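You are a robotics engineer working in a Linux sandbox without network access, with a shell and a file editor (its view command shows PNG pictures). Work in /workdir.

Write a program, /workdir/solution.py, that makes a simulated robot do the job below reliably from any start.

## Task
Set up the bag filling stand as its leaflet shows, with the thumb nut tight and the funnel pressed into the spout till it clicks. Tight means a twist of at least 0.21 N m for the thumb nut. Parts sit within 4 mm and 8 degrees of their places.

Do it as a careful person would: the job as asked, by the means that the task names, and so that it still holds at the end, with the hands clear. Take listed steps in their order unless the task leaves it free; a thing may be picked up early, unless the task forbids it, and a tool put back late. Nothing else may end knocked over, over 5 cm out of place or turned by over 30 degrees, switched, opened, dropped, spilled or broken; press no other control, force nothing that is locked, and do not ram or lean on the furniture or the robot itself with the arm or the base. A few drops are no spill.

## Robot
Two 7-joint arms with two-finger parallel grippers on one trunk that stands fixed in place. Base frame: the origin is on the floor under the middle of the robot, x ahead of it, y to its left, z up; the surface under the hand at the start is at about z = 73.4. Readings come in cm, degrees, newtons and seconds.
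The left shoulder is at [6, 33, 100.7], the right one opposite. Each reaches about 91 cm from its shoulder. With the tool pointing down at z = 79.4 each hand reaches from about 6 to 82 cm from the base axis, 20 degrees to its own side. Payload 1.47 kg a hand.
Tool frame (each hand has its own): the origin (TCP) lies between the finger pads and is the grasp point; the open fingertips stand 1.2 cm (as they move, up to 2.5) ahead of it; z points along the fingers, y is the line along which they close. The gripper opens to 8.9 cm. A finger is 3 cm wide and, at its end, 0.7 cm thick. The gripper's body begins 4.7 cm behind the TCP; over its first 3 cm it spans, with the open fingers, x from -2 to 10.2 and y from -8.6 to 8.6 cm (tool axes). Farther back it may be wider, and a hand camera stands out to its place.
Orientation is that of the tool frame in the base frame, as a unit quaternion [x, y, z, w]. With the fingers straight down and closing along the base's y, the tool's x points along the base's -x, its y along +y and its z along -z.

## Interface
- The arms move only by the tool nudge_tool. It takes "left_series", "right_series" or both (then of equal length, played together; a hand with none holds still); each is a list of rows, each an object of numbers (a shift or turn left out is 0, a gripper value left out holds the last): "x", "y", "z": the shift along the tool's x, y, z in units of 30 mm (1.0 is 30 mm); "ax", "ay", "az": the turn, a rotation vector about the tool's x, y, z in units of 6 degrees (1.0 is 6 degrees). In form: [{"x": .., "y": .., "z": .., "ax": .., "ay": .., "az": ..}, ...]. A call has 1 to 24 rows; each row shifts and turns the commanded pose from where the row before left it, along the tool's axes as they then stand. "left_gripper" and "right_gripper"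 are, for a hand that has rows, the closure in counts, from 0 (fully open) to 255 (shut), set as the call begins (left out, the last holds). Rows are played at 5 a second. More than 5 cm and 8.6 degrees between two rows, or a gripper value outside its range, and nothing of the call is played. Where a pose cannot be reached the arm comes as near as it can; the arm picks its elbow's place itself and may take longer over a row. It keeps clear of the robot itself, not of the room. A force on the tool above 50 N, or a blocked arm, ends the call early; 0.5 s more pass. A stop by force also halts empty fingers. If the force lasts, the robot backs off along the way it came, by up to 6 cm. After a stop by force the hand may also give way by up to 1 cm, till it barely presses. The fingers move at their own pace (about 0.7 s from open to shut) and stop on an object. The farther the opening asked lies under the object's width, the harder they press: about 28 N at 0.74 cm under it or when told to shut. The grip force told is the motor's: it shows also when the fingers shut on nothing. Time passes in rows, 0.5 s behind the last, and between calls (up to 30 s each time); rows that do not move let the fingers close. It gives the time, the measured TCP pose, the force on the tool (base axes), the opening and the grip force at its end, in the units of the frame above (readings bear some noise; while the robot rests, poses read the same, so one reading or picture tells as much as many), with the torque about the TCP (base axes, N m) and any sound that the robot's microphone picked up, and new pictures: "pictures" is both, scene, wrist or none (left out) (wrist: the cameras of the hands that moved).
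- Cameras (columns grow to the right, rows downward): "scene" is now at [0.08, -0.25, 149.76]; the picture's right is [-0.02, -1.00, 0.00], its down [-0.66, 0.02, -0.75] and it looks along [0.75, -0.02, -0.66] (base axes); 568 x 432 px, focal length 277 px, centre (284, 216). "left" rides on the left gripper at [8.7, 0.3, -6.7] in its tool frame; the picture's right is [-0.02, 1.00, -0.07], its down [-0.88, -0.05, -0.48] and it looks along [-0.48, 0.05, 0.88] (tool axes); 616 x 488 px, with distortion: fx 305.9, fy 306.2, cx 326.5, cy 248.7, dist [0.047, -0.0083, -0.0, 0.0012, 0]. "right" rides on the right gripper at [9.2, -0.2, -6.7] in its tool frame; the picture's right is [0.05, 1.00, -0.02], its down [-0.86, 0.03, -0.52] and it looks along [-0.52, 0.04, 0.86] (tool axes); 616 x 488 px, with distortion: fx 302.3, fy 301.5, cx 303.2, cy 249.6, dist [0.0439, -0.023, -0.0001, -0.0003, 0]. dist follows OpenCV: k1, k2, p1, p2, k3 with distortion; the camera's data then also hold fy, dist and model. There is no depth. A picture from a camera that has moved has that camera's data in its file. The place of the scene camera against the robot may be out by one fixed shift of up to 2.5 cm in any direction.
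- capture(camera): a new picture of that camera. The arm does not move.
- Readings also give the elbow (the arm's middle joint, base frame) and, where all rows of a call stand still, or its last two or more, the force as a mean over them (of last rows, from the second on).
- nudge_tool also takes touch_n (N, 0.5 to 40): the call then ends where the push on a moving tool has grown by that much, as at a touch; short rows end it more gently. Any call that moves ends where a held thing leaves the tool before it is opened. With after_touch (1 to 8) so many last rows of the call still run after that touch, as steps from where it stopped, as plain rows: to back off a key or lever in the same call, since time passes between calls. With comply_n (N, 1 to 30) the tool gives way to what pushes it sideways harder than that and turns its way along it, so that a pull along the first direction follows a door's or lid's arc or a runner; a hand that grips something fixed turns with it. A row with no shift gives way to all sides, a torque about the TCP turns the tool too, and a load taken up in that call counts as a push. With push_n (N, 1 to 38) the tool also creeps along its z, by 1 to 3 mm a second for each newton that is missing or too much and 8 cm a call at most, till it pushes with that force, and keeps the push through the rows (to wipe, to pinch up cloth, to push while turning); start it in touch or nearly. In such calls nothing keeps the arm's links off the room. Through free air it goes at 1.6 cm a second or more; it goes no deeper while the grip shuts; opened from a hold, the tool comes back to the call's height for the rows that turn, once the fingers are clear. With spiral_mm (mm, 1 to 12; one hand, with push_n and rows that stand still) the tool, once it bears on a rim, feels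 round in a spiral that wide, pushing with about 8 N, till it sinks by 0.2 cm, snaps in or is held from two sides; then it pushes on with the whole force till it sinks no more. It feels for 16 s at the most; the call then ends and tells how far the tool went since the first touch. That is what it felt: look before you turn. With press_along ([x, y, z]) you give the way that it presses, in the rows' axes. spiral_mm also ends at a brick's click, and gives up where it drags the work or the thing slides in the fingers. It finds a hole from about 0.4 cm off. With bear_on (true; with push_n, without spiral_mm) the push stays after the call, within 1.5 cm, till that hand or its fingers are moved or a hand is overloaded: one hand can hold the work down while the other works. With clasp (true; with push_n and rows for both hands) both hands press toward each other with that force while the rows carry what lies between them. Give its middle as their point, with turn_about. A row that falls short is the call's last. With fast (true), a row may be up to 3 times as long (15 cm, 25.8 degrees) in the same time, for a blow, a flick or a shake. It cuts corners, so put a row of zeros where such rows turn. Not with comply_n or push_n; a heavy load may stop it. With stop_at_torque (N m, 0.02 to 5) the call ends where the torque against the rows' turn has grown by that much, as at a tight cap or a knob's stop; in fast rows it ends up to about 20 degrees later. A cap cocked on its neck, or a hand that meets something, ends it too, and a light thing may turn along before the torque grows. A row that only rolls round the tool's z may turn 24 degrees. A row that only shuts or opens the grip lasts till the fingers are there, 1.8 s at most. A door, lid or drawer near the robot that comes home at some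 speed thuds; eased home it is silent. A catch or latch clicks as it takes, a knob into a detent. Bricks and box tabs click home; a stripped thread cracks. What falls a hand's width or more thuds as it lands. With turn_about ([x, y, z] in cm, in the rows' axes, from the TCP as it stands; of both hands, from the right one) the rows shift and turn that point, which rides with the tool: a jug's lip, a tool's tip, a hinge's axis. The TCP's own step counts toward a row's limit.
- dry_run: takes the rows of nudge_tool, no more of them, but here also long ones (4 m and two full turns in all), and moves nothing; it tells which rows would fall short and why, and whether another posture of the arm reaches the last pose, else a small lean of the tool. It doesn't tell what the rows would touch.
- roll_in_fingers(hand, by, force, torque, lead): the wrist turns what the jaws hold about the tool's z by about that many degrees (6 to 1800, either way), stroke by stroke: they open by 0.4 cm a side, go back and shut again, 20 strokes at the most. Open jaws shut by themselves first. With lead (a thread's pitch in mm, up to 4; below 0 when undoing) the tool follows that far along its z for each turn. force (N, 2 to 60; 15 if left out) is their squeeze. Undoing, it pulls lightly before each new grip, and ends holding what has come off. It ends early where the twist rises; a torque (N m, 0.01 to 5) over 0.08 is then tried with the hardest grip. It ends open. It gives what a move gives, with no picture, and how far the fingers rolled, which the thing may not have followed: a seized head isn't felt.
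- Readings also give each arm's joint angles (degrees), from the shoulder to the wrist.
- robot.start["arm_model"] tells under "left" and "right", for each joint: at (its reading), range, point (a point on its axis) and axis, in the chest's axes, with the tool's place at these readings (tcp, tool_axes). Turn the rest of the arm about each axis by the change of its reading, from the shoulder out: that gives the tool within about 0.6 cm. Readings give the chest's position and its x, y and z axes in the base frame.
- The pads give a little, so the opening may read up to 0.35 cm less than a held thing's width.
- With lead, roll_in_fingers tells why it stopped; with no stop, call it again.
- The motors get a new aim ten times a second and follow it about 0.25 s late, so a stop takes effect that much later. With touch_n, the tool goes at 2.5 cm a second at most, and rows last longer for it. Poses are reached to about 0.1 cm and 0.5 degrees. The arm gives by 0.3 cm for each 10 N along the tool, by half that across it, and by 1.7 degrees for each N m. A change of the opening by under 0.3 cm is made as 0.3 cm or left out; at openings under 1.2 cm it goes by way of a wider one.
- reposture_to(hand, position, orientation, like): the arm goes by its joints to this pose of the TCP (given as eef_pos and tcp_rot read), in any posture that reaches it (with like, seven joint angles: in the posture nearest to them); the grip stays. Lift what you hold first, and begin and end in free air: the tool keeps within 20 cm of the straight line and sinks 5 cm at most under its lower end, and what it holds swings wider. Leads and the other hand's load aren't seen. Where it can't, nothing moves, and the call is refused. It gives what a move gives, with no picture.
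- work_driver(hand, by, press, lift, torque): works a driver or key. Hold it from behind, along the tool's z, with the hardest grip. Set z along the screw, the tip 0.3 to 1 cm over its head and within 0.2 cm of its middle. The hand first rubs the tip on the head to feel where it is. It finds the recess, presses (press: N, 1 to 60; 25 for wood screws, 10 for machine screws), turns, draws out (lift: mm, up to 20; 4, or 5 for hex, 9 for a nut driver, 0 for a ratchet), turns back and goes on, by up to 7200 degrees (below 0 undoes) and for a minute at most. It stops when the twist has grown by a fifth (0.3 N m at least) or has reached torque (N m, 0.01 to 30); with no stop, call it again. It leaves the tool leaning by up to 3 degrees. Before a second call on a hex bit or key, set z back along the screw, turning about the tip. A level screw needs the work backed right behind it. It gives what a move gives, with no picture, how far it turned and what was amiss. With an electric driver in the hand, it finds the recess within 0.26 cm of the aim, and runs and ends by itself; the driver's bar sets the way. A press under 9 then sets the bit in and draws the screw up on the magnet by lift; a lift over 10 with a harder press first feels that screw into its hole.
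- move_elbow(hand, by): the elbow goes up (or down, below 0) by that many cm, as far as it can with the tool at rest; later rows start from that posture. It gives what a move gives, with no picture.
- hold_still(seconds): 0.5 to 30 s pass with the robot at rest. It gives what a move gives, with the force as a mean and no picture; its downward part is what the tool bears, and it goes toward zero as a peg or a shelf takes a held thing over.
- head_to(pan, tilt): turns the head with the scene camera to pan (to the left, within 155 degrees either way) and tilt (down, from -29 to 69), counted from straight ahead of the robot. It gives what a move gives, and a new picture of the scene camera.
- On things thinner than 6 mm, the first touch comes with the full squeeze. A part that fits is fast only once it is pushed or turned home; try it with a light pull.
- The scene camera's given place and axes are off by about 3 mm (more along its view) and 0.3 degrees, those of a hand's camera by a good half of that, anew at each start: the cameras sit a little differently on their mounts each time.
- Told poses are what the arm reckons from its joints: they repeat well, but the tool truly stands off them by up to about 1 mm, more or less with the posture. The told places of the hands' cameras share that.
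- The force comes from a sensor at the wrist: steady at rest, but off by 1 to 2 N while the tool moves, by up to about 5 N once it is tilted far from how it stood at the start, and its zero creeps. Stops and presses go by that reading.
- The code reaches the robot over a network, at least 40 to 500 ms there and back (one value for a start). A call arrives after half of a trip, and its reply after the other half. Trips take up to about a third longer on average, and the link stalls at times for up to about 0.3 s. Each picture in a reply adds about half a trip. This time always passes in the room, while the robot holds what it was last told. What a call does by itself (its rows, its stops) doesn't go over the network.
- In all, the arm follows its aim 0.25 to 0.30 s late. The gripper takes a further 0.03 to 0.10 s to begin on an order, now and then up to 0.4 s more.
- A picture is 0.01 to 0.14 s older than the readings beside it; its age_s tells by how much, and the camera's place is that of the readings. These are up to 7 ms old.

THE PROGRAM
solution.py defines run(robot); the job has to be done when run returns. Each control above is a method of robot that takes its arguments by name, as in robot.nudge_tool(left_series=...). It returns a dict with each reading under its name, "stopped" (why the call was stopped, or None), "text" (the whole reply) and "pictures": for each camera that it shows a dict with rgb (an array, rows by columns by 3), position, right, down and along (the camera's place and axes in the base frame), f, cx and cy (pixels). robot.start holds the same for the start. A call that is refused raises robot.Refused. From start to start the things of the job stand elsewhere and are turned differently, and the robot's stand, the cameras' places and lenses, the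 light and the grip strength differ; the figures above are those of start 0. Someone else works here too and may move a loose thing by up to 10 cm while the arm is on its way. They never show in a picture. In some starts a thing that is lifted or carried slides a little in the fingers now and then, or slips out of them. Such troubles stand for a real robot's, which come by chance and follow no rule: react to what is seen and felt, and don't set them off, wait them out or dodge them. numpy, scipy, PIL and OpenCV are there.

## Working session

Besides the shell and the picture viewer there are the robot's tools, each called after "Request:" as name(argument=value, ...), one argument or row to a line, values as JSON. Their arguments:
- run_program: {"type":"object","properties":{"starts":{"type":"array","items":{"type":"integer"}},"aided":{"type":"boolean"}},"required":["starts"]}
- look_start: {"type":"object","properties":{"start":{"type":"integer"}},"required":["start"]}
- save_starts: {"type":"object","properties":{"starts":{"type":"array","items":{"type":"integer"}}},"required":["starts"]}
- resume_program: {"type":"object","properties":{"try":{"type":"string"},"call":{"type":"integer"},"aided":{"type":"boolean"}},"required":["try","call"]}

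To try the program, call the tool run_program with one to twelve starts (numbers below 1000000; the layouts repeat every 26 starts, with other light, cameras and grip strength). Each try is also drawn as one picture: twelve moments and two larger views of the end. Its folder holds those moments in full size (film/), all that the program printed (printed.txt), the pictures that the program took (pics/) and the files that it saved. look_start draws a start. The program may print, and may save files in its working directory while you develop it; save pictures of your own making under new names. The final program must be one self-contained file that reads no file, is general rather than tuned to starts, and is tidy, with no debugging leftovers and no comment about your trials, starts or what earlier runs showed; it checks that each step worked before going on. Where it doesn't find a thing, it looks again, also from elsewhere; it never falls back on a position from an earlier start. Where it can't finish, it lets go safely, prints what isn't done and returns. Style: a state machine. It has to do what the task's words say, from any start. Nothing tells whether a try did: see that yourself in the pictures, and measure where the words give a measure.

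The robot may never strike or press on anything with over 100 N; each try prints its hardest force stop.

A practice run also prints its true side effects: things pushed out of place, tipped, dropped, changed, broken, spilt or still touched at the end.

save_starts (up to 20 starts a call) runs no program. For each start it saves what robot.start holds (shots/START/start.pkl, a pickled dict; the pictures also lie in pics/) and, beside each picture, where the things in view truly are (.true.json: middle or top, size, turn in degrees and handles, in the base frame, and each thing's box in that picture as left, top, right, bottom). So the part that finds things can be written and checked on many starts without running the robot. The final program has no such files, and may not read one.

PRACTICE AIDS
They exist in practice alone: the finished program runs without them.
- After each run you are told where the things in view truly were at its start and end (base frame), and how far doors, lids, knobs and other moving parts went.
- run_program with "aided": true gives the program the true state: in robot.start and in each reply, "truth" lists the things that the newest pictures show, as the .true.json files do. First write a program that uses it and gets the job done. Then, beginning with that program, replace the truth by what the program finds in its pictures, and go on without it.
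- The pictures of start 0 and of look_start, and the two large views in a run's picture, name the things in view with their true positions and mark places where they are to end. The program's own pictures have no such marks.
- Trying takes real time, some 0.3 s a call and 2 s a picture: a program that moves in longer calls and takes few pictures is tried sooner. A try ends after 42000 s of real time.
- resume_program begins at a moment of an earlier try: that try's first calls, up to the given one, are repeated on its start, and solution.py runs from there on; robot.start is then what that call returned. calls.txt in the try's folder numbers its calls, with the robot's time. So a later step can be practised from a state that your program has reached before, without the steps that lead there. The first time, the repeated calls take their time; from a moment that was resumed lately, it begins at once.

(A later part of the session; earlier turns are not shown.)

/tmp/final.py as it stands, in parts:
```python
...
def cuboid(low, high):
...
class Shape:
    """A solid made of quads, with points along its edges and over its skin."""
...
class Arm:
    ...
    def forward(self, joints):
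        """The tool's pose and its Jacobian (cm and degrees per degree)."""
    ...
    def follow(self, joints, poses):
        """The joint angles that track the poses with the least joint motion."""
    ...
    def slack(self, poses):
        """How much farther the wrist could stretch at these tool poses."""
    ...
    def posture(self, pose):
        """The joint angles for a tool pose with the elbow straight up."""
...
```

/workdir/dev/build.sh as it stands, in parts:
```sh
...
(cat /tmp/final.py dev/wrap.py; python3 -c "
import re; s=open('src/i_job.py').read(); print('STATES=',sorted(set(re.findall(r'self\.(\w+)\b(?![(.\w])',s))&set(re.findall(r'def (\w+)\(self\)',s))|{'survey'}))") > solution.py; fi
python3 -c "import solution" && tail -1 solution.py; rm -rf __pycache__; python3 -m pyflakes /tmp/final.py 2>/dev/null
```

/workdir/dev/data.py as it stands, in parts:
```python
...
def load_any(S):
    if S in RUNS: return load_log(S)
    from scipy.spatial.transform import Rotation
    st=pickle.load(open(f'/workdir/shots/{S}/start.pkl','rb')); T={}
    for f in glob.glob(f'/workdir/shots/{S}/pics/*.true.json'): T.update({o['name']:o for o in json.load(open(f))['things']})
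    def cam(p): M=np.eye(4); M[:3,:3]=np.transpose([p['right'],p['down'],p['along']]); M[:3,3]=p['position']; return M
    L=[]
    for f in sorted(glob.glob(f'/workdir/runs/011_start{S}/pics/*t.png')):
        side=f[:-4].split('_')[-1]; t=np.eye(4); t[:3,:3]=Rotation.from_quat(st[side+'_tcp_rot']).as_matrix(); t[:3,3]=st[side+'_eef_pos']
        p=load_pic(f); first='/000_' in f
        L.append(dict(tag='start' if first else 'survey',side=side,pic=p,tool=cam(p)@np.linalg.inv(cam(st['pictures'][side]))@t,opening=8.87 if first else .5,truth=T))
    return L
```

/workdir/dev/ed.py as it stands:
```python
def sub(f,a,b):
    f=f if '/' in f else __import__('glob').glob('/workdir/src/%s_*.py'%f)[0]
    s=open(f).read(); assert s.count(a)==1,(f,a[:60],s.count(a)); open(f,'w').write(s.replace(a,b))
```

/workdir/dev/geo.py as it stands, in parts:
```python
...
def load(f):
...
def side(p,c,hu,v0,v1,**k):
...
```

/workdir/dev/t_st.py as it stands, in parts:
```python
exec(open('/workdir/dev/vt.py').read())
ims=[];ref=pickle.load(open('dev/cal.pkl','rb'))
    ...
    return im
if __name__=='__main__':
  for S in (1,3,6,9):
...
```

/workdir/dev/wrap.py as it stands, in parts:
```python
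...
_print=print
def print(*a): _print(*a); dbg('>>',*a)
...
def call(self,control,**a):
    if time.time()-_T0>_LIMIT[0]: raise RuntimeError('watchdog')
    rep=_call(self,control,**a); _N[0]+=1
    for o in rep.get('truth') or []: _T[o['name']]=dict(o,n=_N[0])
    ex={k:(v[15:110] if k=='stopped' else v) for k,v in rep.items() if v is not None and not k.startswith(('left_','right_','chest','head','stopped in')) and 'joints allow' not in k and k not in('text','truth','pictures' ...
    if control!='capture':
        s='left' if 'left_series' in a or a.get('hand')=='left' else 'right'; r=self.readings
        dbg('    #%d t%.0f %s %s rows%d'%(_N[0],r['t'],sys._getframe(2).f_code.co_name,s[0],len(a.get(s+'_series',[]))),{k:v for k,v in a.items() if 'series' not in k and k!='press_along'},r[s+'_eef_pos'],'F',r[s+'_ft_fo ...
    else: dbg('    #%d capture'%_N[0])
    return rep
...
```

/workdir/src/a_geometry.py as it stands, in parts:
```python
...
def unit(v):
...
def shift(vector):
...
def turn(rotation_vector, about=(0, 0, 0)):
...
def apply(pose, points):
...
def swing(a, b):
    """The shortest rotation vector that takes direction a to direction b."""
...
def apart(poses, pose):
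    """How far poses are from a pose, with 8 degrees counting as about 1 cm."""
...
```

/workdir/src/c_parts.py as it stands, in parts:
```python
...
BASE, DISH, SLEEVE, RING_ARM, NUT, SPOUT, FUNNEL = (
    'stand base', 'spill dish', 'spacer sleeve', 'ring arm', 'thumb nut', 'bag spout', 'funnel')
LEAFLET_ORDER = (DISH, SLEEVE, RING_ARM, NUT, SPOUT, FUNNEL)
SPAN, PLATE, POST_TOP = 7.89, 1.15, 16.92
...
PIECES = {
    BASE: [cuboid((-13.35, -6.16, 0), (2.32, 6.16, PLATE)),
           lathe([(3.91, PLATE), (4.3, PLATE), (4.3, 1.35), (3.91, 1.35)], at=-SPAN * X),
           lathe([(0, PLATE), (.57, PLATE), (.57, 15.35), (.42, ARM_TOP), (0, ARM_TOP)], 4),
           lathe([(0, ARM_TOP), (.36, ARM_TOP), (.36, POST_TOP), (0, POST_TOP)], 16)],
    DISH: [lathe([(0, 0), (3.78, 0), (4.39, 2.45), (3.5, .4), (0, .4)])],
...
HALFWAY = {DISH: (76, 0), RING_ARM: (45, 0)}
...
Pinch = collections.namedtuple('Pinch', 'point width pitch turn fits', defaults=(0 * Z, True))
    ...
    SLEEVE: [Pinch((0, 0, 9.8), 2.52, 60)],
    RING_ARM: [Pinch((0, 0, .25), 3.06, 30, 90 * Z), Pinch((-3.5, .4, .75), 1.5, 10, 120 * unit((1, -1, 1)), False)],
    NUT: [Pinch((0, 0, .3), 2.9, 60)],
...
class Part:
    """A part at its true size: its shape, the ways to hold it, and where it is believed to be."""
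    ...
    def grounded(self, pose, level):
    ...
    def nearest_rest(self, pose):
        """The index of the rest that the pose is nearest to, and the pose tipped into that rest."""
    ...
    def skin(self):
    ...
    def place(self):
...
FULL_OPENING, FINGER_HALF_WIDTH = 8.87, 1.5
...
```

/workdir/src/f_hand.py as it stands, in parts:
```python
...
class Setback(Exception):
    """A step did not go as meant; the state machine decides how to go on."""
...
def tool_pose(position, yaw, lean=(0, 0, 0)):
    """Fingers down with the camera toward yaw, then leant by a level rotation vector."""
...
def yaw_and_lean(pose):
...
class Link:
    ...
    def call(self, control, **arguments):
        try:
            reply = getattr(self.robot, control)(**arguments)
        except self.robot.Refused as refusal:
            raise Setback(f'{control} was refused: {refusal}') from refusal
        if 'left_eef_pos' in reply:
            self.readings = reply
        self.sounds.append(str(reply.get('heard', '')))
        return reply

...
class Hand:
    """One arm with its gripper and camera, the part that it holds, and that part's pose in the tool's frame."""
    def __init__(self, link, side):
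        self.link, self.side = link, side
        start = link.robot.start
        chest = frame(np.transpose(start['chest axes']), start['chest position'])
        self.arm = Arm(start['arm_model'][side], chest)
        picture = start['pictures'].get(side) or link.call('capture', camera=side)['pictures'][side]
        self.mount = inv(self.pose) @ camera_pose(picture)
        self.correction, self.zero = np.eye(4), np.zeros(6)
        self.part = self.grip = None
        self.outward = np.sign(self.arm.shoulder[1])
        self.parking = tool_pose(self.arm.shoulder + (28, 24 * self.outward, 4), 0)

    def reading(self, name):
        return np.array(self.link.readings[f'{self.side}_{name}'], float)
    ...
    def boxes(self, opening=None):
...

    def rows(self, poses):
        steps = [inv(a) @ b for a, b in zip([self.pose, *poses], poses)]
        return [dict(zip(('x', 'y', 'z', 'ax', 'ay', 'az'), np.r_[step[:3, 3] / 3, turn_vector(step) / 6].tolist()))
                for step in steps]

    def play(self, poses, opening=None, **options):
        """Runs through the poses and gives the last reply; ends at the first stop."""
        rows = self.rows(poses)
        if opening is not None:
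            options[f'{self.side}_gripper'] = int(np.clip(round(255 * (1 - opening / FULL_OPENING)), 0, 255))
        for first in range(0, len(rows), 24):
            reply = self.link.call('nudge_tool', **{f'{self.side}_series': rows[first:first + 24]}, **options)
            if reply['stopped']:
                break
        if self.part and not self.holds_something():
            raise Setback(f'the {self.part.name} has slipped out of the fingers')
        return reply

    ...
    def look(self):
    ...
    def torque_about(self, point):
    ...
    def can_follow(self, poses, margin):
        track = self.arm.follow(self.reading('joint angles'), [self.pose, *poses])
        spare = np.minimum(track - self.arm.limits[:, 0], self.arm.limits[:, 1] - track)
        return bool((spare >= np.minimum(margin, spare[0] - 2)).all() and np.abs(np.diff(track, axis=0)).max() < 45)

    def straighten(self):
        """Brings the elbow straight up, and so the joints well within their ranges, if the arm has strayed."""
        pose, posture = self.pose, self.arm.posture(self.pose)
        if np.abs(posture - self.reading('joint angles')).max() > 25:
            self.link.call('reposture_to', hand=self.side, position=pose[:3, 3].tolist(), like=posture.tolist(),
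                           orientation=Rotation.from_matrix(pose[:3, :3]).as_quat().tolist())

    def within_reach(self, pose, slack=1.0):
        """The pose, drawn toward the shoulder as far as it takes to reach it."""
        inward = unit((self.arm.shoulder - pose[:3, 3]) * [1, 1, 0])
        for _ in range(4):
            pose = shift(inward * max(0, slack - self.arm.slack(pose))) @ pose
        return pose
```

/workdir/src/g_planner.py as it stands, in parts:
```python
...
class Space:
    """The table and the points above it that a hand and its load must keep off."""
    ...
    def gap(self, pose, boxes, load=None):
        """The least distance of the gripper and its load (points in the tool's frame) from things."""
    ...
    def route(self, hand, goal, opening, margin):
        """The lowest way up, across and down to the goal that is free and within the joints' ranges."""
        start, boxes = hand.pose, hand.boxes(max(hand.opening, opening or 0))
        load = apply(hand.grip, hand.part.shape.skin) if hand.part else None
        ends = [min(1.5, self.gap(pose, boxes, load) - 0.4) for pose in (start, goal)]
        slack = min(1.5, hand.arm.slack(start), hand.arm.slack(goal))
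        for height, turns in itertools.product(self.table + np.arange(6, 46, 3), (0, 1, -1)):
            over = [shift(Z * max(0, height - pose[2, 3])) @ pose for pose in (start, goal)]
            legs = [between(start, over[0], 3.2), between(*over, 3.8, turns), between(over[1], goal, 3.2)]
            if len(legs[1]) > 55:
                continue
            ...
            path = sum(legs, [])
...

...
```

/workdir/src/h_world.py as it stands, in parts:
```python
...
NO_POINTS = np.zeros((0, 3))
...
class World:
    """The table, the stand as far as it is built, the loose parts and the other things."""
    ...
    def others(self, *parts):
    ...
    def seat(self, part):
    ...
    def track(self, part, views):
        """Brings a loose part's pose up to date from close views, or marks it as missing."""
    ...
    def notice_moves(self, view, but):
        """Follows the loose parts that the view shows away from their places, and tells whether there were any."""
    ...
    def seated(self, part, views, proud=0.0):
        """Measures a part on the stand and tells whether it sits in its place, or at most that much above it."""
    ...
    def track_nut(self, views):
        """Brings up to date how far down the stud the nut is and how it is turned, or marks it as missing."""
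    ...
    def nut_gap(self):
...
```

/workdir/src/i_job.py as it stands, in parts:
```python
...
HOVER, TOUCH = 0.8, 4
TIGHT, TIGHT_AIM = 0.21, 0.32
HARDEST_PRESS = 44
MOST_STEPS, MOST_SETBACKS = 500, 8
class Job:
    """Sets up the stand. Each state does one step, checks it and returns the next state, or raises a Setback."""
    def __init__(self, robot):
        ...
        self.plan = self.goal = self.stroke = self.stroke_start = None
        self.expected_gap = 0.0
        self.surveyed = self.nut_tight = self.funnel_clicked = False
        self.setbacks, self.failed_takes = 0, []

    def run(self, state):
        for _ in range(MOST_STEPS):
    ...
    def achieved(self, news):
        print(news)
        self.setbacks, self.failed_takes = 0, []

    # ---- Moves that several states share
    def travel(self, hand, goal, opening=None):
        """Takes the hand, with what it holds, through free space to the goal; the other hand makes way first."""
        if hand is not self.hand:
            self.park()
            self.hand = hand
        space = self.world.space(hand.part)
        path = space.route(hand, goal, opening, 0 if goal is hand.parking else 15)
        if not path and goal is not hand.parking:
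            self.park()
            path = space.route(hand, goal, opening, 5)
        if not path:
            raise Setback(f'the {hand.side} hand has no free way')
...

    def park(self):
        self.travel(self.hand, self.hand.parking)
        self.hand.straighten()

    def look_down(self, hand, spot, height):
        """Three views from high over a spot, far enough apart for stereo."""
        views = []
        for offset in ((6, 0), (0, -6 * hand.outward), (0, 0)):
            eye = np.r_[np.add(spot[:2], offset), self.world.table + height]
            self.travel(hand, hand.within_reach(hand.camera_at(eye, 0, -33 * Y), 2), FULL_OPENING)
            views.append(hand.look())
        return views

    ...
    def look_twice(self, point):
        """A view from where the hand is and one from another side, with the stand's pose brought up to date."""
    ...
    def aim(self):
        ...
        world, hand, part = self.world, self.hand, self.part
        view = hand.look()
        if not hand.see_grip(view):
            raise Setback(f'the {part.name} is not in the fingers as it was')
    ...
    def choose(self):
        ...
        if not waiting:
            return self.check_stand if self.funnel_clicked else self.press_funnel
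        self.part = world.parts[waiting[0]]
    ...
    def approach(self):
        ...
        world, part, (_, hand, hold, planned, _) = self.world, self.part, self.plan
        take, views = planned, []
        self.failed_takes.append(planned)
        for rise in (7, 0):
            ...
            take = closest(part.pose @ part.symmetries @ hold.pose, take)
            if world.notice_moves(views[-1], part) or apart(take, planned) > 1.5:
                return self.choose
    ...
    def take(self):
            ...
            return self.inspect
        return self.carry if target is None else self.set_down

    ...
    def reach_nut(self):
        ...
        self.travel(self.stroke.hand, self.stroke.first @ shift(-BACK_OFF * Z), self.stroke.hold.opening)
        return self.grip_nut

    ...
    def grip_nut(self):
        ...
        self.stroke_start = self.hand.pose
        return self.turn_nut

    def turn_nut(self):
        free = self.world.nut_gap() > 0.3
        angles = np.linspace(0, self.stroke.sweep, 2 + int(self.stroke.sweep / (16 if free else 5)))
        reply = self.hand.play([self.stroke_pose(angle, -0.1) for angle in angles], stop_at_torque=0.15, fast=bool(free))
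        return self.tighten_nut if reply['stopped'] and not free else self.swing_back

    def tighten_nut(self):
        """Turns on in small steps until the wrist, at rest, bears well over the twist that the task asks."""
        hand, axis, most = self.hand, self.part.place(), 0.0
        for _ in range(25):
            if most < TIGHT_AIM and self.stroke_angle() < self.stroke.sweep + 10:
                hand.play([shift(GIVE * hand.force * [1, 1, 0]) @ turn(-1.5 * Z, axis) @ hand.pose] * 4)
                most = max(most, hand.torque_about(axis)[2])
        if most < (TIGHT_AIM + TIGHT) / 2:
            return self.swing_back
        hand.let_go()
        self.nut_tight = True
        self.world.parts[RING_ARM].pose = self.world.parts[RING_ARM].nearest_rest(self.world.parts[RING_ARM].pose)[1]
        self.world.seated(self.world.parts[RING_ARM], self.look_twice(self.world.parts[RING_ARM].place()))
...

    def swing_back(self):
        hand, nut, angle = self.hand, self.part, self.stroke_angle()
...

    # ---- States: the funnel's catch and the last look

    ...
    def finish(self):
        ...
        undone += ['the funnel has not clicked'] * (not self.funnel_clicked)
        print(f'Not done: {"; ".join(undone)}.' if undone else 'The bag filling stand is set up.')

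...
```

```bash
cd /workdir && python3 - <<'E'
exec(open('dev/ed.py').read())
sub('i','''        take, views = planned, []
''','''        take = planned
''')
sub('i','''            views.append(hand.look())
            if not world.track(part, views) and not (rise == 0 and world.track(part, views[-1:])):''','''            view = hand.look()
            if not world.track(part, [view]):''')
sub('i','world.notice_moves(views[-1], part) or','world.notice_moves(view, part) or')
sub('i',"if reply['stopped'] and not free else","if reply['stopped'] else")
sub('i','''        hand, axis, most = self.hand, self.part.place(), 0.0
        for _ in range(25):
            if most < TIGHT_AIM and''','''        hand, axis, self.twist = self.hand, self.part.place(), 0.0
        for _ in range(25):
            if self.twist < TIGHT_AIM and''')
sub('i','''                most = max(most, hand.torque_about(axis)[2])
        if most < (TIGHT_AIM''','''                self.twist = max(self.twist, hand.torque_about(axis)[2])
        if self.twist < (TIGHT_AIM''')
s=open('src/i_job.py').read(); a=s.index("        self.nut_tight = True\n"); b=s.index("    def swing_back")
s=s[:a]+"        return self.check_nut\n\n"+s[b:]; open('src/i_job.py','w').write(s)
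sub('i','''    # ---- States: the funnel's catch''','''    def check_nut(self):
        """Checks that the twist came from the nut bearing on the ring arm, which now stands level."""
        world, ring_arm = self.world, self.world.parts[RING_ARM]
        ring_arm.pose = world.seat(ring_arm)
        views = self.look_twice(ring_arm.place())
        if not (world.seated(ring_arm, views) and world.track_nut(views)) or world.nut_gap() > NUT_NEAR:
            ring_arm.found = self.part.found = True
            raise Setback('the thumb nut binds without clamping the ring arm')
        self.nut_tight = True
        self.achieved(f'The thumb nut is tight at {self.twist:.2f} N m.')
        return self.choose

    # ---- States: the funnel's catch''')
sub('i','self.world.nut_gap() > 0.3\n','self.world.nut_gap() > NUT_NEAR\n')
sub('i','TIGHT, TIGHT_AIM = 0.21, 0.32','TIGHT, TIGHT_AIM, NUT_NEAR = 0.21, 0.32, 0.3')
sub('i','self.expected_gap = 0.0','self.expected_gap = self.twist = 0.0')
sub('i','''        self.setbacks, self.failed_takes = 0, []

    def run''','''        self.setbacks, self.failed_takes, self.news = 0, [], set()

    def run''')
sub('i','''        print(news)
        self.setbacks, self.failed_takes = 0, []
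''','''        """Tells of a finished step. One that is finished for the first time starts the count of setbacks anew."""
        print(news)
        if news not in self.news:
            self.setbacks, self.failed_takes = 0, []
        self.news.add(news)
''')
E
cat > /tmp/t.py <<'E'
import json,glob,numpy as np
for S in range(13):
    T={}
    for f in glob.glob(f'/workdir/shots/{S}/pics/*.true.json'): T.update({o['name']:o for o in json.load(open(f))['things']})
    print(S,' | '.join('%s %.0f,%.0f%s'%(n.split()[-1],*T[n]['centre'][:2],' y%.0f'%T[n]['yaw'] if n.split()[-1] in('base','leaflet') else '') for n in ('filling stand base','spill dish','spacer sleeve','ring arm','thumb nut','bag spout','filling funnel','funnel rest','filling stand leaflet') if n in T))
print(T.get('filling stand leaflet'),T.get('sealer press arm'),T.get('bag sealer'))
E
python3 /tmp/t.py
```

```text
0 base 63,-6 y-114 | dish 66,16 | sleeve 70,5 | arm 53,8 | nut 50,-13 | spout 52,-22 | funnel 70,-33 | rest 73,-27 | leaflet 88,-10 y-86
1 base 66,-12 y-93 | dish 73,7 | sleeve 65,-3 | arm 47,-10 | nut 50,1 | spout 60,9 | funnel 59,-34 | rest 65,-26
2 base 60,-2 y-51 | dish 67,25 | sleeve 69,9 | arm 44,24 | nut 42,-13 | spout 53,8 | funnel 38,-6 | rest 68,-20
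3 base 62,8 y-95 | dish 71,24 | sleeve 54,20 | arm 66,37 | nut 50,-10 | spout 45,-0 | funnel 61,-11 | rest 68,-18
4 base 66,14 y-93 | dish 53,35 | sleeve 63,29 | arm 44,21 | nut 55,-9 | spout 69,32 | funnel 50,6 | rest 71,-9
5 base 68,11 y-100 | dish 63,36 | sleeve 54,25 | arm 50,34 | nut 65,29 | spout 53,11 | funnel 58,-4 | rest 70,-5
6 base 66,-20 y-127 | dish 80,4 | sleeve 67,-7 | arm 63,8 | nut 75,-34 | spout 55,-31 | funnel 50,-12 | rest 64,-38 | leaflet 90,-26 y-101
7 base 66,-10 y-51 | dish 64,15 | sleeve 52,-5 | arm 50,-22 | nut 46,-11 | spout 72,5 | funnel 67,-28
8 base 69,17 y-64 | dish 70,34 | sleeve 64,26 | arm 57,9 | nut 42,18 | spout 60,36 | funnel 72,-4 | rest 69,1
9 base 69,-24 y-103 | dish 65,6 | sleeve 74,-5 | arm 64,-10 | nut 55,-19 | spout 55,1 | funnel 62,-40 | rest 67,-48 | leaflet 89,-32 y-105
10 dish 72,18 | sleeve 67,6 | arm 49,-21 | nut 38,-2 | spout 39,4 | funnel 41,-10 | rest 64,-27
11 
12 base 69,-12 y-58 | dish 76,3 | sleeve 65,-2 | arm 52,2 | nut 49,-7 | spout 58,9 | funnel 44,-24 | rest 63,-34
None None None
```

```bash
cd /workdir && cat > dev/fake.py <<'E'
"""Kinematic stand-in for the robot: checks planning on random layouts. usage: fake.py mode first count"""
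exec(open('/workdir/dev/vt.py').read())
ST=pickle.load(open('/workdir/shots/2/start.pkl','rb'))
LOG=[]; _print=print
def print(*a): LOG.append(' '.join(map(str,a)))
class Robot:
    class Refused(Exception): pass
    def __init__(s,rng):
        s.start=pickle.load(open('/workdir/shots/%d/start.pkl'%rng.integers(13),'rb')); s.r=dict(s.start); s.t=0; s.turned=0; s.low=99
    def state(s):
        f=sys._getframe()
        while f.f_back.f_code.co_name not in('run','finish'): f=f.f_back
        return f.f_code.co_name
    def put(s,h,pose,q):
        s.r=dict(s.r); s.r.update({h.side+'_eef_pos':pose[:3,3],h.side+'_tcp_rot':Rotation.from_matrix(pose[:3,:3]).as_quat(),h.side+'_joint angles':q,'stopped':None,'heard':''})
    def reposture_to(s,hand,position,orientation,like):
        h=s.job.hands[hand=='right']; s.put(h,h.pose,np.array(like)); s.t+=3; LOG.append('R'); return s.r
    def nudge_tool(s,**a):
        h=s.job.hands['right_series' in a]; rows=a[h.side+'_series']; pose=h.pose; q=h.reading('joint angles'); st=s.state(); k=3 if a.get('fast') else 1; bad=0
        for r in rows:
            v=np.array([r[x] for x in('x','y','z')])*3; w=np.array([r[x] for x in('ax','ay','az')])*6
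            assert np.linalg.norm(v)<=5*k and np.linalg.norm(w)<=8.6*k,(st,v,w)
            pose=pose@shift(v)@turn(w); q=h.arm.follow(q,[pose])[-1]; s.t+=.2
            if not bad and ((q<h.arm.limits[:,0]).any() or (q>h.arm.limits[:,1]).any() or apart(h.arm.forward(q)[0],pose)>.3): bad=1; LOG.append('!LIMIT %s %s slack %.1f'%(st,np.int32(q),h.arm.slack(pose)))
        if bad: q=h.arm.posture(h.within_reach(pose,3))
        s.t+=.8; s.put(h,pose,q); g=a.get(h.side+'_gripper')
        if g is not None:
            s.r[h.side+'_width']=FULL_OPENING*(1-g/255) if g<255 else (s.job.stroke if st=='grip_nut' else s.job.plan).hold.width; s.r[h.side+'_grip_force']=28*(g==255)
            if g<255 and st=='set_down':
                p=s.job.part; pose=p.pose
                if p.name in HALFWAY: pose=turn(swing(pose[:3,2]*np.sign(pose[2,2]),Z),p.place())@pose
                TRUE[p.name]=p.grounded(p.nearest_rest(pose)[1],TABLE)
        s.r[h.side+'_wrist_torque']=[0,0,.4*(st=='tighten_nut')]
        if st=='turn_nut':
            s.turned+=-sum(r['az'] for r in rows)*-6/max(.5,-pose[2,2]); s.r['stopped']='x' if s.turned>2600 else None
        if st=='press_funnel' and len(rows)==1: s.r['heard']='snap'
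        return s.r
class V_:
    def __init__(s,h): s.hand=h
Hand.look=lambda s:V_(s)
def stereo_points(*a): return NO_POINTS
def fit_held(p,g,v): return 1,g
def _lb(s,*a): s.table=TABLE; s.put(s.parts[BASE],TRUE[BASE]); return True
def _lo(s,p,*a): s.put(p,TRUE[p.name]); return True
def _se(s,p,*a): p.pose=s.seat(p); return True
def _tn(s,*a): n=s.parts[NUT]; n.pose=shift(Z*(s.seat(n)[2,3]-RB.turned/360*.125-n.pose[2,3]))@n.pose; return True
def _mc(s,*a): s.clutter=CL
World.locate_base=_lb; World.locate=World.track=_lo; World.seated=_se; World.track_nut=_tn; World.map_clutter=_mc
World.calibrate=World.track_stand=lambda *a:True; World.notice_moves=lambda *a:False
_pt=plan_transfer
def plan_transfer(*a):
    t=time.time(); p=_pt(*a); LOG.append('%s%d:%s%.1f%s%s'%(a[2].name.split()[-1][:3],a[2].nearest_rest(a[2].pose)[0],p.hand.side[0],p.cost,'S' if p.target is not None else '','(%.0fs)'%(time.time()-t) if time.time()-t>5 else '')); return p
_ps=plan_stroke
def plan_stroke(*a): p=_ps(*a); LOG.append('sw%d/%.0f'%(p.sweep,p.hold.cost)); return p
def box(c,size,yaw=0): return apply(shift(c)@turn(Z*yaw),Shape(cuboid(-np.array(size)*[.5,.5,0],np.array(size)*[.5,.5,1])).skin[::3])
def layout(rng,mode):
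    global TABLE,TRUE,CL
    TABLE=rng.uniform(72.3,74.4); P={n:Part(n,1) for n in PIECES}; bx,by=rng.uniform(58,71),rng.uniform(-26,22)
    TRUE={BASE:shift((bx,by,TABLE))@turn(Z*rng.uniform(-45,45))@shift(5.5*X)}
    CL=[np.array([(83+.38*h,y,TABLE+h) for h in range(25) for y in np.r_[by-18:by+14,by-75:by-32]]),box((61,by-53,TABLE),(12,38,10)),box((61,by-74,TABLE),(6,10,38)),box((49,by-35,TABLE),(3,20,2)),box((rng.uniform(63,73),by-rng.uniform(15,25),TABLE),(6,6,3))]
    occ=np.concatenate(CL+[apply(TRUE[BASE],P[BASE].shape.skin)]); CL=np.concatenate(CL); odd=LEAFLET_ORDER[int(mode[1])] if mode[0]=='o' else None
    for n in rng.permutation(LEAFLET_ORDER):
        p=P[n]
        while True:
            r=rng.integers(1,len(p.rests)) if n==odd else int(n==FUNNEL and rng.random()<.3)
            x,y=rng.uniform(max(37,bx-28),min(81,bx+14)),by+rng.uniform(-28,30); pose=shift((x,y,TABLE))@turn(Z*rng.uniform(0,360))@p.rests[r]; sk=apply(pose,p.shape.skin)
            if np.hypot(x-bx,y-by)<31 and cKDTree(occ[:,:2]).query(sk[::5,:2])[0].min()>1.0: break
        TRUE[n]=pose; occ=np.r_[occ,sk]
def trial(seed,mode):
    global RB,job
    rng=np.random.default_rng(seed); layout(rng,mode); LOG.clear(); RB=Robot(rng); job=RB.job=Job(RB); t=time.time(); first={n:apply(p,job.world.parts[n].hub)[:2] for n,p in TRUE.items()}
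    if mode[0]=='o':
        k=int(mode[1]); w=job.world; _lb(w); _mc(w); job.surveyed=True; job.nut_tight=True; job.funnel_clicked=True; job.hand=job.hands[1]; job.check_stand=lambda:None
        for n in LEAFLET_ORDER: w.put(w.parts[n],TRUE[n])
        for n in LEAFLET_ORDER[:k]: w.put(w.parts[n],w.seat(w.parts[n])); w.fitted.append(n)
        ch=job.choose; job.choose=lambda: None if LEAFLET_ORDER[k] in w.fitted else ch()
        def first_(): job.park(); job.hand=job.hands[0]; job.park(); return job.choose
        job.run(first_)
    else: job.run(job.survey)
    ok=LEAFLET_ORDER[int(mode[1])] in job.world.fitted if mode[0]=='o' else 'set up' in LOG[-1]
    L=[l for l in LOG if not l.startswith(('The ','Not done'))]; txt=' '.join(k+('*%d'%n if n>1 else '') for k,n in ((k,len(list(g))) for k,g in itertools.groupby(L)))
    _print(seed,'ok  ' if ok else 'FAIL','%.0f/%.0fs'%(RB.t,time.time()-t),np.int32(first[BASE]),txt[:260],*([np.int32(first[job.part.name])] if not ok or mode[0]=='o' else []),flush=True)
MOST_STEPS=130; MOST_SETBACKS=2
if __name__=='__main__' and len(sys.argv)>3:
    if sys.argv[1][0]=='o': MOST_STEPS=32
    for seed in range(int(sys.argv[2]),int(sys.argv[2])+int(sys.argv[3])): trial(seed,sys.argv[1])
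E
export OMP_NUM_THREADS=1 OPENBLAS_NUM_THREADS=1; (timeout 500 python3 dev/fake.py n 0 12 > /tmp/a.txt 2>&1 &  timeout 500 python3 dev/fake.py n 12 12 > /tmp/b.txt 2>&1; wait); cat /tmp/a.txt /tmp/b.txt
```

```text
0 ok   382/6s [ 59 -22] R*2 !LIMIT survey [-15  10  59 114 -46  45  51] slack 20.6 R dis0:r3.3 sle0:r1.9 arm0:r2.3 nut0:r1.1 sw240/0 spo0:r2.5 fun1:r2.3
1 FAIL 429/6s [ 68 -20] R*3 dis0:r3.4 sle0:r2.5 arm0:r3.0 Setback: the right hand has no free way.*2 arm0:r2.2 nut0:r2.7 sw96/2 spo0:r2.4 [62 -3]
2 ok   380/6s [59 14] R dis0:l3.4 !LIMIT approach [-71  13 108 121 -23  56 -31] slack 22.7 sle0:l1.6 arm0:l1.8 nut0:l1.2 sw228/0 spo0:l2.4 fun0:l0.0
3 ok   390/8s [58 12] R*2 !LIMIT survey [-84 -10 116 116   5  51  74] slack 20.2 dis0:r3.7 sle0:l1.6 R arm0:l1.6 nut0:l1.1 sw240/0 spo0:l2.4 fun0:l0.3
4 ok   397/8s [62 22] R*2 dis0:l3.3 R sle0:l1.6 arm0:l1.6 nut0:l4.2 sw240/0 spo0:l7.2 fun0:l0.0 !LIMIT approach [-78 -10  78 118  11  62 -18] slack 21.3
5 FAIL 451/5s [66  0] R*2 dis0:r3.3 sle0:l3.8 R arm0:r3.8 nut0:l4.6 R sw84/3 R spo0:r2.6 [ 48 -10]
6 ok   389/6s [60 -7] R*2 dis0:r3.4 !LIMIT approach [-64 -11  89 141  -4  40  30] slack 30.9 sle0:r1.7 arm0:l3.0 R nut0:r1.9 R sw228/0 spo0:r2.4 fun0:r0.0
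7 FAIL 426/6s [67 12] R*2 dis0:l3.3 R sle0:l2.8 arm0:l3.3 nut0:l3.6 sw84/2 spo0:l2.6 [49 23]
8 FAIL 414/6s [ 68 -11] R*2 !LIMIT survey [-55 -11  79 124   6  43  64] slack 22.2 dis0:r3.3 sle0:r3.6 arm0:r2.9 nut0:r3.6 sw84/3 spo0:r3.0 [ 46 -17]
9 FAIL 141/3s [59  1] R*2 dis0:l3.3 R !LIMIT approach [-35   7  81 128 -27  54  22] slack 25.8 sle0:l2.4 Setback: neither hand can take the ring arm as it lies.*3 [67 32]
10 ok   386/9s [58 15] R*2 !LIMIT survey [-69 -13 102 112   8  55  75] slack 18.9 dis0:r3.3 sle0:l1.8 R arm0:l4.1 nut0:l1.1 sw240/0 spo0:l2.4 fun0:l0.0
11 ok   468/5s [62  4] R*2 dis0:r3.3 sle0:r2.4 arm0:l2.2 R nut0:l2.5 sw108/2 spo0:l2.4 R fun1:r2.2 R
12 FAIL 136/3s [ 68 -15] R*2 !LIMIT survey [-41   0  76 118 -31  37  42] slack 21.7 R dis0:r3.3 sle0:r2.5 Setback: neither hand can take the ring arm as it lies.*3 [78  6]
13 FAIL 420/5s [66 13] R*2 dis0:l3.3 R sle0:l2.6 arm0:l3.1 nut0:l3.1 sw84/2 spo0:l4.1 !LIMIT travel [-31 -11  67 146  14  21   9] slack 33.9 [79 23]
14 ok   416/8s [60  6] R*2 dis0:l3.3 R sle0:l2.8 arm0:r0.8S arm0:l1.8 !LIMIT approach [-32 -25  72 149  37  36 -15] slack 35.8 nut0:l1.9 sw228/0 spo0:l2.4 fun0:l0.0
15 FAIL 450/4s [66 -7] R !LIMIT survey [-36  12  75 112 -39  47  40] slack 19.7 R dis0:l3.5 R sle0:r2.5 arm0:r2.6 nut0:r2.5 sw96/1 spo0:r2.6 fun0:l1.3 [73 20]
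16 ok   392/7s [ 61 -20] R !LIMIT survey [-24   9  68 114 -45  46  49] slack 20.5 R dis0:l3.9 sle0:r1.6 R arm0:r1.8 nut0:r4.0 sw240/0 spo0:r2.4 fun0:r0.0
17 FAIL 159/3s [57  1] R*2 dis0:r3.3 sle0:r2.3 arm0:l0.0S R Setback: neither hand can take the ring arm as it lies.*3 [71 20]
18 ok   409/7s [ 65 -11] R*2 !LIMIT survey [-33  16  76 113 -52  47  47] slack 20.7 R dis0:l3.4 !LIMIT approach [-83  -8  84 112   9  68 -50] slack 18.7 sle0:r2.2 arm0:r2.2 nut0:r2.9S !LIMIT set_down [-86  11 116 138 -13  46  21] slack 29.6 nut0:r2.3 sw228/0 spo0:r2.4 fun0:r0.2
19 ok   431/6s [ 68 -11] R*2 !LIMIT survey [-41   2  76 117 -33  38  42] slack 21.5 R dis0:r3.3 sle0:r6.2 arm0:r4.5 nut0:r2.5 sw108/2 spo0:r2.6 fun0:r0.0
20 ok   381/7s [ 61 -20] R*2 !LIMIT survey [-29  12  74 113 -48  47  50] slack 20.3 R dis0:r3.3 sle0:r1.6 arm0:r2.6 nut0:r1.5 sw228/0 spo0:r2.4 fun1:r2.7
21 ok   450/5s [63  9] R*2 dis0:l3.3 R sle0:r3.6 arm0:l2.0 R nut0:l2.3 sw120/3 spo0:l3.0 fun1:l2.3
22 ok   380/6s [ 58 -22] R*2 !LIMIT survey [-23  14  69 115 -51  48  56] slack 21.1 R dis0:r3.3 sle0:r1.6 arm0:r2.6 nut0:r1.3 sw240/0 spo0:r2.7 fun0:r0.0
23 ok   377/5s [ 64 -18] R*2 !LIMIT survey [-42   2  79 117 -34  39  44] slack 21.4 R dis0:r3.3 sle0:r3.6 arm0:r5.2 nut0:r1.9 sw228/0 spo0:r2.6 fun0:r0.0 !LIMIT travel [-63 -12  69 108  12  62 -31] slack 17.2
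```

```bash
cd /workdir && python3 - <<'E'
exec(open('dev/ed.py').read())
s=open('src/f_hand.py').read(); a=s.index("    def straighten("); b=s.index("    def within_reach")
s=s[:a]+'''    def straighten(self, space):
        """Where there is room, brings a strayed elbow straight up, and so the joints well within their ranges."""
        pose, joints = self.pose, self.reading('joint angles')
        posture = self.arm.posture(pose)
        way = [self.arm.forward(angles)[0] for angles in np.linspace(joints, posture, 8)]
        if (np.abs(posture - joints).max() > 30 and pose[2, 3] > space.table + 12
                and min(space.gap(step, self.boxes(), self.load()) for step in way) > 2.5):
            self.link.call('reposture_to', hand=self.side, position=pose[:3, 3].tolist(), like=posture.tolist(),
                           orientation=Rotation.from_matrix(pose[:3, :3]).as_quat().tolist())

'''+s[b:]; open('src/f_hand.py','w').write(s)
sub('f','''    def rows(''','''    def load(self):
        return apply(self.grip, self.part.shape.skin) if self.part else None

    def rows(''')
sub('f','.max() < 45)','.max() < 28)')
sub('g','''        load = apply(hand.grip, hand.part.shape.skin) if hand.part else None
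''','')
sub('g','start, boxes = hand.pose, hand.boxes(max(hand.opening, opening or 0))','start, boxes, load = hand.pose, hand.boxes(max(hand.opening, opening or 0)), hand.load()')
sub('i','''            self.park()
            self.hand = hand
        space = self.world.space(hand.part)
        path = space.route(hand, goal, opening, 0 if goal is hand.parking else 15)
        if not path and goal is not hand.parking:
            self.park()
            path = space.route(hand, goal, opening, 5)
''','''            self.travel(self.hand, self.hand.parking)
            self.hand = hand
        space = self.world.space(hand.part)
        if not hand.part:
            hand.straighten(space)
        path = space.route(hand, goal, opening, 15)
        if not path and goal is not hand.halt:
            self.travel(hand, hand.halt)
            hand.straighten(space)
        path = path or space.route(hand, goal, opening, 0)
''')
sub('i','''    def park(self):
        self.travel(self.hand, self.hand.parking)
        self.hand.straighten()

''','')
sub('f','''(28, 24 * self.outward, 4), 0)
''','''(28, 24 * self.outward, 4), 0)
        self.halt = tool_pose(self.arm.shoulder + (50, -10 * self.outward, 7), 0)
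''')
sub('c',"RING_ARM: [Pinch((0, 0, .25), 3.06, 30, 90 * Z), Pinch((-3.5, .4, .75), 1.5, 10, 120 * unit((1, -1, 1)), False)],","""RING_ARM: [Pinch((0, 0, .25), 3.06, 40, 90 * Z), Pinch((-3.5, .4, .75), 1.5, 10, 120 * unit((1, -1, 1)), False),
               *(Pinch((-SPAN, 0, .25), 5.3, 40, angle * Z, False) for angle in (55, 90, 125))],""")
sub('dev/fake.py','MOST_STEPS=130;','MOST_STEPS=300;')
E
cat > dev/fk.sh <<'E'
export OMP_NUM_THREADS=1 OPENBLAS_NUM_THREADS=1; cd /workdir; (timeout 550 python3 dev/fake.py $1 $2 $3 > /tmp/a.txt 2>&1 &  timeout 550 python3 dev/fake.py $1 $(($2+$3)) $3 > /tmp/b.txt 2>&1; wait); cat /tmp/a.txt /tmp/b.txt > /tmp/c.txt; echo "$1 ok $(grep -c ' ok ' /tmp/c.txt) of $(wc -l < /tmp/c.txt)"; grep "${4:-FAIL\|LIMIT\|Setb\|Error}" /tmp/c.txt | sed 's/ R\(\*[0-9]*\)\?//g; s/Setback: //g' | cut -c1-200
E
sh dev/fk.sh n 0 40; head -3 /tmp/c.txt
```

```text
n ok 79 of 80
1 ok   481/7s [ 68 -20] dis0:r3.4 sle0:r2.5 arm0:r3.0 the right hand has no free way.*2 arm0:r2.2 nut0:r2.7 sw96/2 spo0:r2.4 fun0:r0.0
2 ok   398/6s [59 14] !LIMIT survey [ -1 -21   0 122   0  78 178] slack 22.8 dis0:l3.4 sle0:l1.6 arm0:l1.8 nut0:l1.2 sw228/0 spo0:l2.4 fun0:l0.0
3 ok   403/8s [58 12] !LIMIT survey [  0   0   0 110   0  70 179] slack 17.8 !LIMIT survey [-85 -11 118 107   5  57  80] slack 16.3 dis0:r3.7 sle0:l1.6 arm0:l1.6 nut0:l1.1 sw240/0 spo0:l2.4 fun0:l0.3
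5 ok   510/6s [66  0] !LIMIT survey [   3   11    0   98    0   69 -176] slack 13.4 dis0:r3.3 sle0:l3.8 arm0:r3.8 nut0:l4.6 sw84/3 spo0:r2.6 fun0:r0.5
7 ok   479/7s [67 12] !LIMIT survey [   3   11    0   98    0   69 -176] slack 13.4 dis0:l3.3 sle0:l2.8 arm0:l3.3 nut0:l3.6 sw84/2 spo0:l2.6 fun0:l0.0
9 ok   426/7s [59  1] !LIMIT survey [   3   11    0   98    0   69 -176] slack 13.4 dis0:l3.3 !LIMIT approach [-40   7  86 128 -27  53  22] slack 25.8 sle0:l2.4 arm0:l0.0S arm0:l1.9 nut0:l3.2 sw240/0 
10 ok   398/9s [58 15] !LIMIT survey [-69 -13 102 112   8  55  75] slack 18.9 dis0:r3.3 sle0:l1.8 arm0:l4.1 nut0:l1.1 sw240/0 spo0:l2.4 fun0:l0.0
13 ok   478/6s [66 13] !LIMIT survey [   4    1    0  109    0   68 -175] slack 17.6 dis0:l3.3 sle0:l2.6 arm0:l3.1 nut0:l3.1 sw84/2 spo0:l4.1 fun1:l2.9
16 ok   410/7s [ 61 -20] !LIMIT survey [ -1 -21   0 122   0  78 178] slack 22.8 dis0:l3.9 sle0:r1.6 arm0:r1.8 nut0:r4.0 sw240/0 spo0:r2.4 fun0:r0.0
17 FAIL 171/3s [57  1] dis0:r3.3 sle0:r2.3 arm0:l0.0S neither hand can take the ring arm as it lies.*3 [71 20]
18 ok   436/7s [ 65 -11] !LIMIT survey [   4    1    0  109    0   68 -175] slack 17.6 dis0:l3.4 sle0:r2.2 arm0:r2.2 nut0:r2.9S nut0:r2.3 sw228/0 spo0:r2.4 fun0:r0.2
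20 ok   393/8s [ 61 -20] !LIMIT survey [   4    1    0  109    0   68 -175] slack 17.6 dis0:r3.3 sle0:r1.6 arm0:r2.6 nut0:r1.5 sw228/0 spo0:r2.4 fun1:r2.7
23 ok   392/6s [ 64 -18] !LIMIT survey [   4    1    0  109    0   68 -175] slack 17.6 dis0:r3.3 sle0:r3.6 arm0:r5.2 nut0:r1.9 sw228/0 spo0:r2.6 fun0:r0.0
24 ok   506/8s [60  1] !LIMIT survey [ -1 -21   0 122   0  78 178] slack 22.8 dis0:l3.4 sle0:r2.6 arm0:l2.2 nut0:l2.3 sw108/2 spo0:r2.9 fun0:l0.0
25 ok   387/8s [ 55 -15] !LIMIT survey [   4    1    0  109    0   68 -175] slack 17.6 dis0:r3.3 sle0:r2.0 arm0:r1.5 nut0:r1.1 sw228/0 spo0:r2.4 fun0:r0.0
29 ok   488/8s [62  0] !LIMIT survey [   3   11    0   98    0   69 -176] slack 13.4 dis0:r3.3 sle0:l2.8 arm0:r4.8 nut0:r5.5 sw108/2 spo0:r2.5 fun0:l0.0
32 ok   507/8s [63 -7] dis0:l3.3 !LIMIT approach [-56 -15 105 115   4  58  -3] slack 19.8 sle0:r2.4 arm0:r2.5S arm0:r2.4 nut0:r2.4 sw120/1 spo0:l2.8 fun0:r0.0
36 ok   408/10s [60 17] !LIMIT survey [-31  15  78  78 -22  90  99] slack 7.7 dis0:l4.1 sle0:l1.6 arm0:l1.6 nut0:l6.2 sw228/0 spo0:l2.4 fun0:l0.0
38 ok   402/8s [58  8] !LIMIT survey [-37  13  73 114 -24  54  94] slack 19.9 dis0:r3.3 sle0:l1.6 arm0:l1.9 nut0:l2.1 sw228/0 spo0:l2.4 fun1:l2.2
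42 ok   403/7s [61 14] !LIMIT survey [-49  10  84 114 -19  55  99] slack 19.6 dis0:l3.4 sle0:l1.6 arm0:l3.0 nut0:l1.4 sw228/0 spo0:l2.4 fun0:l0.0
45 ok   397/6s [62  9] !LIMIT survey [   4    1    0  109    0   68 -175] slack 17.6 dis0:l3.3 sle0:l2.4 arm0:l1.9 nut0:l2.1 sw228/0 spo0:l2.4 fun0:l0.2
46 ok   418/7s [ 56 -13] !LIMIT survey [  0   0   0 110   0  70 179] slack 17.8 dis0:r3.4 sle0:r1.6 arm0:r2.2 nut0:r1.1 sw228/0 spo0:l2.7 fun1:r2.9
47 ok   489/7s [65 -2] !LIMIT survey [   4    1    0  109    0   68 -175] slack 17.6 dis0:r3.3 sle0:r2.7 arm0:r3.7 nut0:r3.7 sw96/2 spo0:r2.6 fun1:l2.8
48 ok   487/9s [63 -2] !LIMIT survey [   3   11    0   98    0   69 -176] slack 13.4 dis0:r3.3 sle0:r2.9 arm0:l2.9 nut0:l3.6 sw84/2 spo0:l2.7 fun0:l0.5
49 ok   442/7s [63 -7] !LIMIT survey [   4    1    0  109    0   68 -175] slack 17.6 dis0:r3.4 sle0:r2.4 arm0:r4.0 nut0:r2.3 sw120/3 spo0:r2.4 fun1:r2.3
50 ok   511/8s [67 -1] dis0:r3.4 sle0:l3.0 !LIMIT approach [-22   1  75 102  -4  53   8] slack 14.6 arm0:l6.3 nut0:l3.9 sw84/2 spo0:r2.7 fun0:r0.5
53 ok   485/9s [ 65 -11] !LIMIT survey [ -1 -21   0 122   0  78 178] slack 22.8 dis0:r3.3 sle0:r2.4 arm0:l1.4S arm0:r2.6 nut0:r3.1 sw108/2 spo0:r2.6 fun0:r0.0
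54 ok   389/7s [ 62 -22] !LIMIT survey [   4    1    0  109    0   68 -175] slack 17.6 dis0:r3.3 sle0:r2.0 arm0:r3.8 nut0:r1.5 sw228/0 spo0:r3.5 fun1:r2.4
57 ok   394/7s [61 14] !LIMIT survey [ -1 -21   0 122   0  78 178] slack 22.8 !LIMIT survey [-43  12  78 114 -22  56 101] slack 19.4 dis0:l3.3 !LIMIT approach [-43 -20  89 128   6  43  -8] slack 24.9 
58 ok   451/8s [ 67 -13] !LIMIT survey [   4    1    0  109    0   68 -175] slack 17.6 dis0:r3.3 sle0:r6.6 arm0:r5.2 nut0:r3.5 sw108/2 spo0:r2.4 fun0:r0.0
65 ok   391/7s [62 -7] !LIMIT survey [   3   11    0   98    0   69 -176] slack 13.4 dis0:r3.3 sle0:r2.9 arm0:r5.8 nut0:r4.1 sw228/0 spo0:r2.4 fun0:r0.0
66 ok   413/8s [ 64 -22] !LIMIT survey [   4    1    0  109    0   68 -175] slack 17.6 dis0:r3.3 sle0:r2.0 arm0:r0.9S arm0:r2.0 nut0:r2.4 sw240/0 spo0:r2.6 fun0:r0.0
67 ok   469/9s [57  0] !LIMIT survey [   4    1    0  109    0   68 -175] slack 17.6 dis0:l3.3 !LIMIT approach [-32  -2  81 134 -17  41  -8] slack 28.1 sle0:l2.4 arm0:l1.0S arm0:r1.8 nut0:l2.1 sw228/0
72 ok   393/9s [ 56 -13] !LIMIT survey [   3   11    0   98    0   69 -176] slack 13.4 dis0:r4.0 sle0:r1.3 arm0:r1.9 nut0:r3.3 sw240/0 spo0:r2.6 fun0:r0.0
73 ok   418/6s [ 60 -14] !LIMIT survey [  0   0   0 110   0  70 179] slack 17.8 dis0:r3.4 sle0:r1.6 arm0:r6.2 nut0:r1.2 sw240/0 spo0:r2.6 fun1:l2.4
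75 ok   417/6s [57  5] !LIMIT survey [-65 -18  92 114  16  50  71] slack 19.2 dis0:l3.3 sle0:l1.6 arm0:l1.6 nut0:l1.2 sw228/0 spo0:r2.6 fun0:l0.0
0 ok   397/6s [ 59 -22] R*7 dis0:r3.3 sle0:r1.9 arm0:r2.3 nut0:r1.1 sw240/0 R spo0:r2.5 fun1:r2.3
1 ok   481/7s [ 68 -20] R*7 dis0:r3.4 sle0:r2.5 arm0:r3.0 Setback: the right hand has no free way.*2 arm0:r2.2 nut0:r2.7 sw96/2 spo0:r2.4 fun0:r0.0
2 ok   398/6s [59 14] R !LIMIT survey [ -1 -21   0 122   0  78 178] slack 22.8 R*4 dis0:l3.4 R sle0:l1.6 R arm0:l1.8 nut0:l1.2 sw228/0 spo0:l2.4 fun0:l0.0
```

```bash
cd /workdir && python3 - <<'E'
exec(open('dev/ed.py').read())
sub('f',"> 30 and pose[2, 3] > space.table + 12\n","> 30 and abs(posture[6]) < 130 and pose[2, 3] > space.table + 12\n")
sub('dev/fake.py',',pose)>.3)',',pose)>1.2)')
E
cat > /tmp/t.py <<'E'
import sys; sys.argv=['x']; exec(open('/workdir/dev/fake.py').read())
_r=Space.route
def route(s,hand,goal,opening,margin):
    p=_r(s,hand,goal,opening,margin)
    if not p and margin==0:
        _print(RB.state(),hand.pose[:3,3],yaw_and_lean(hand.pose),goal[:3,3],yaw_and_lean(goal),hand.arm.slack(goal),hand.reading('joint angles'))
        _print([round(s.gap(hand.within_reach(shift(z*Z)@goal,1),hand.boxes(),hand.load()),1) for z in range(0,20,2)],[round(s.gap(hand.within_reach(shift(z*Z)@hand.pose,1),hand.boxes(),hand.load()),1) for z in range(0,20,2)])
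    return p
Space.route=route
trial(1,'n'); trial(17,'n'); w=job.world; a=w.parts[RING_ARM]; _print(a.pose,w.parts[BASE].pose)
for p in w.others(): _print(p.name,p.place())
E
timeout 200 python3 /tmp/t.py
```

```text
carry [ 47.54 -15.09  79.47] (-80.39407883677279, array([-19.72,  -3.34,   0.  ])) [ 56.03 -23.   107.71] (0.0, array([ 0., -0.,  0.])) 11.164416801245928 [ 44.46  18.3  -14.32 125.51 -19.96  45.84 126.06]
[6.0, 6.0, 6.0, 6.0, 6.0, 6.0, 6.0, 6.0, 6.0, 6.0] [1.7, 1.1, 1.3, np.float64(2.2), np.float64(3.9), 6.0, 6.0, 6.0, 6.0, 6.0]
carry [ 47.54 -15.09  79.47] (-80.39407883677279, array([-19.72,  -3.34,   0.  ])) [ 56.03 -23.   107.71] (0.0, array([ 0., -0.,  0.])) 11.164416801245928 [ 44.46  18.3  -14.32 125.51 -19.96  45.84 126.06]
[6.0, 6.0, 6.0, 6.0, 6.0, 6.0, 6.0, 6.0, 6.0, 6.0] [1.7, 1.1, 1.3, np.float64(2.2), np.float64(3.9), 6.0, 6.0, 6.0, 6.0, 6.0]
1 ok   475/6s [ 68 -20] R*5 dis0:r3.4 sle0:r2.5 arm0:r3.0 Setback: the right hand has no free way.*2 arm0:r2.2 nut0:r2.7 sw96/2 spo0:r2.4 fun0:r0.0
17 FAIL 171/3s [57  1] R*6 dis0:r3.3 sle0:r2.3 arm0:l0.0S R Setback: neither hand can take the ring arm as it lies.*3 [71 20]
[[-0.97 -0.26  0.   53.4 ]
 [ 0.26 -0.97  0.   22.43]
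 [ 0.    0.    1.   74.07]
 [ 0.    0.    0.    1.  ]] [[ 0.98  0.21  0.   65.47]
 [-0.21  0.98  0.   -0.36]
 [ 0.    0.    1.   74.07]
 [ 0.    0.    0.    1.  ]]
stand base [57.75  1.26 75.22]
spill dish [57.75  1.26 76.5 ]
spacer sleeve [65.47 -0.36 81.71]
ring arm [57.75 21.26 74.82]
thumb nut [44.54 -6.45 74.77]
bag spout [45.79 10.98 77.2 ]
funnel [ 37.26 -16.84  77.91]
```

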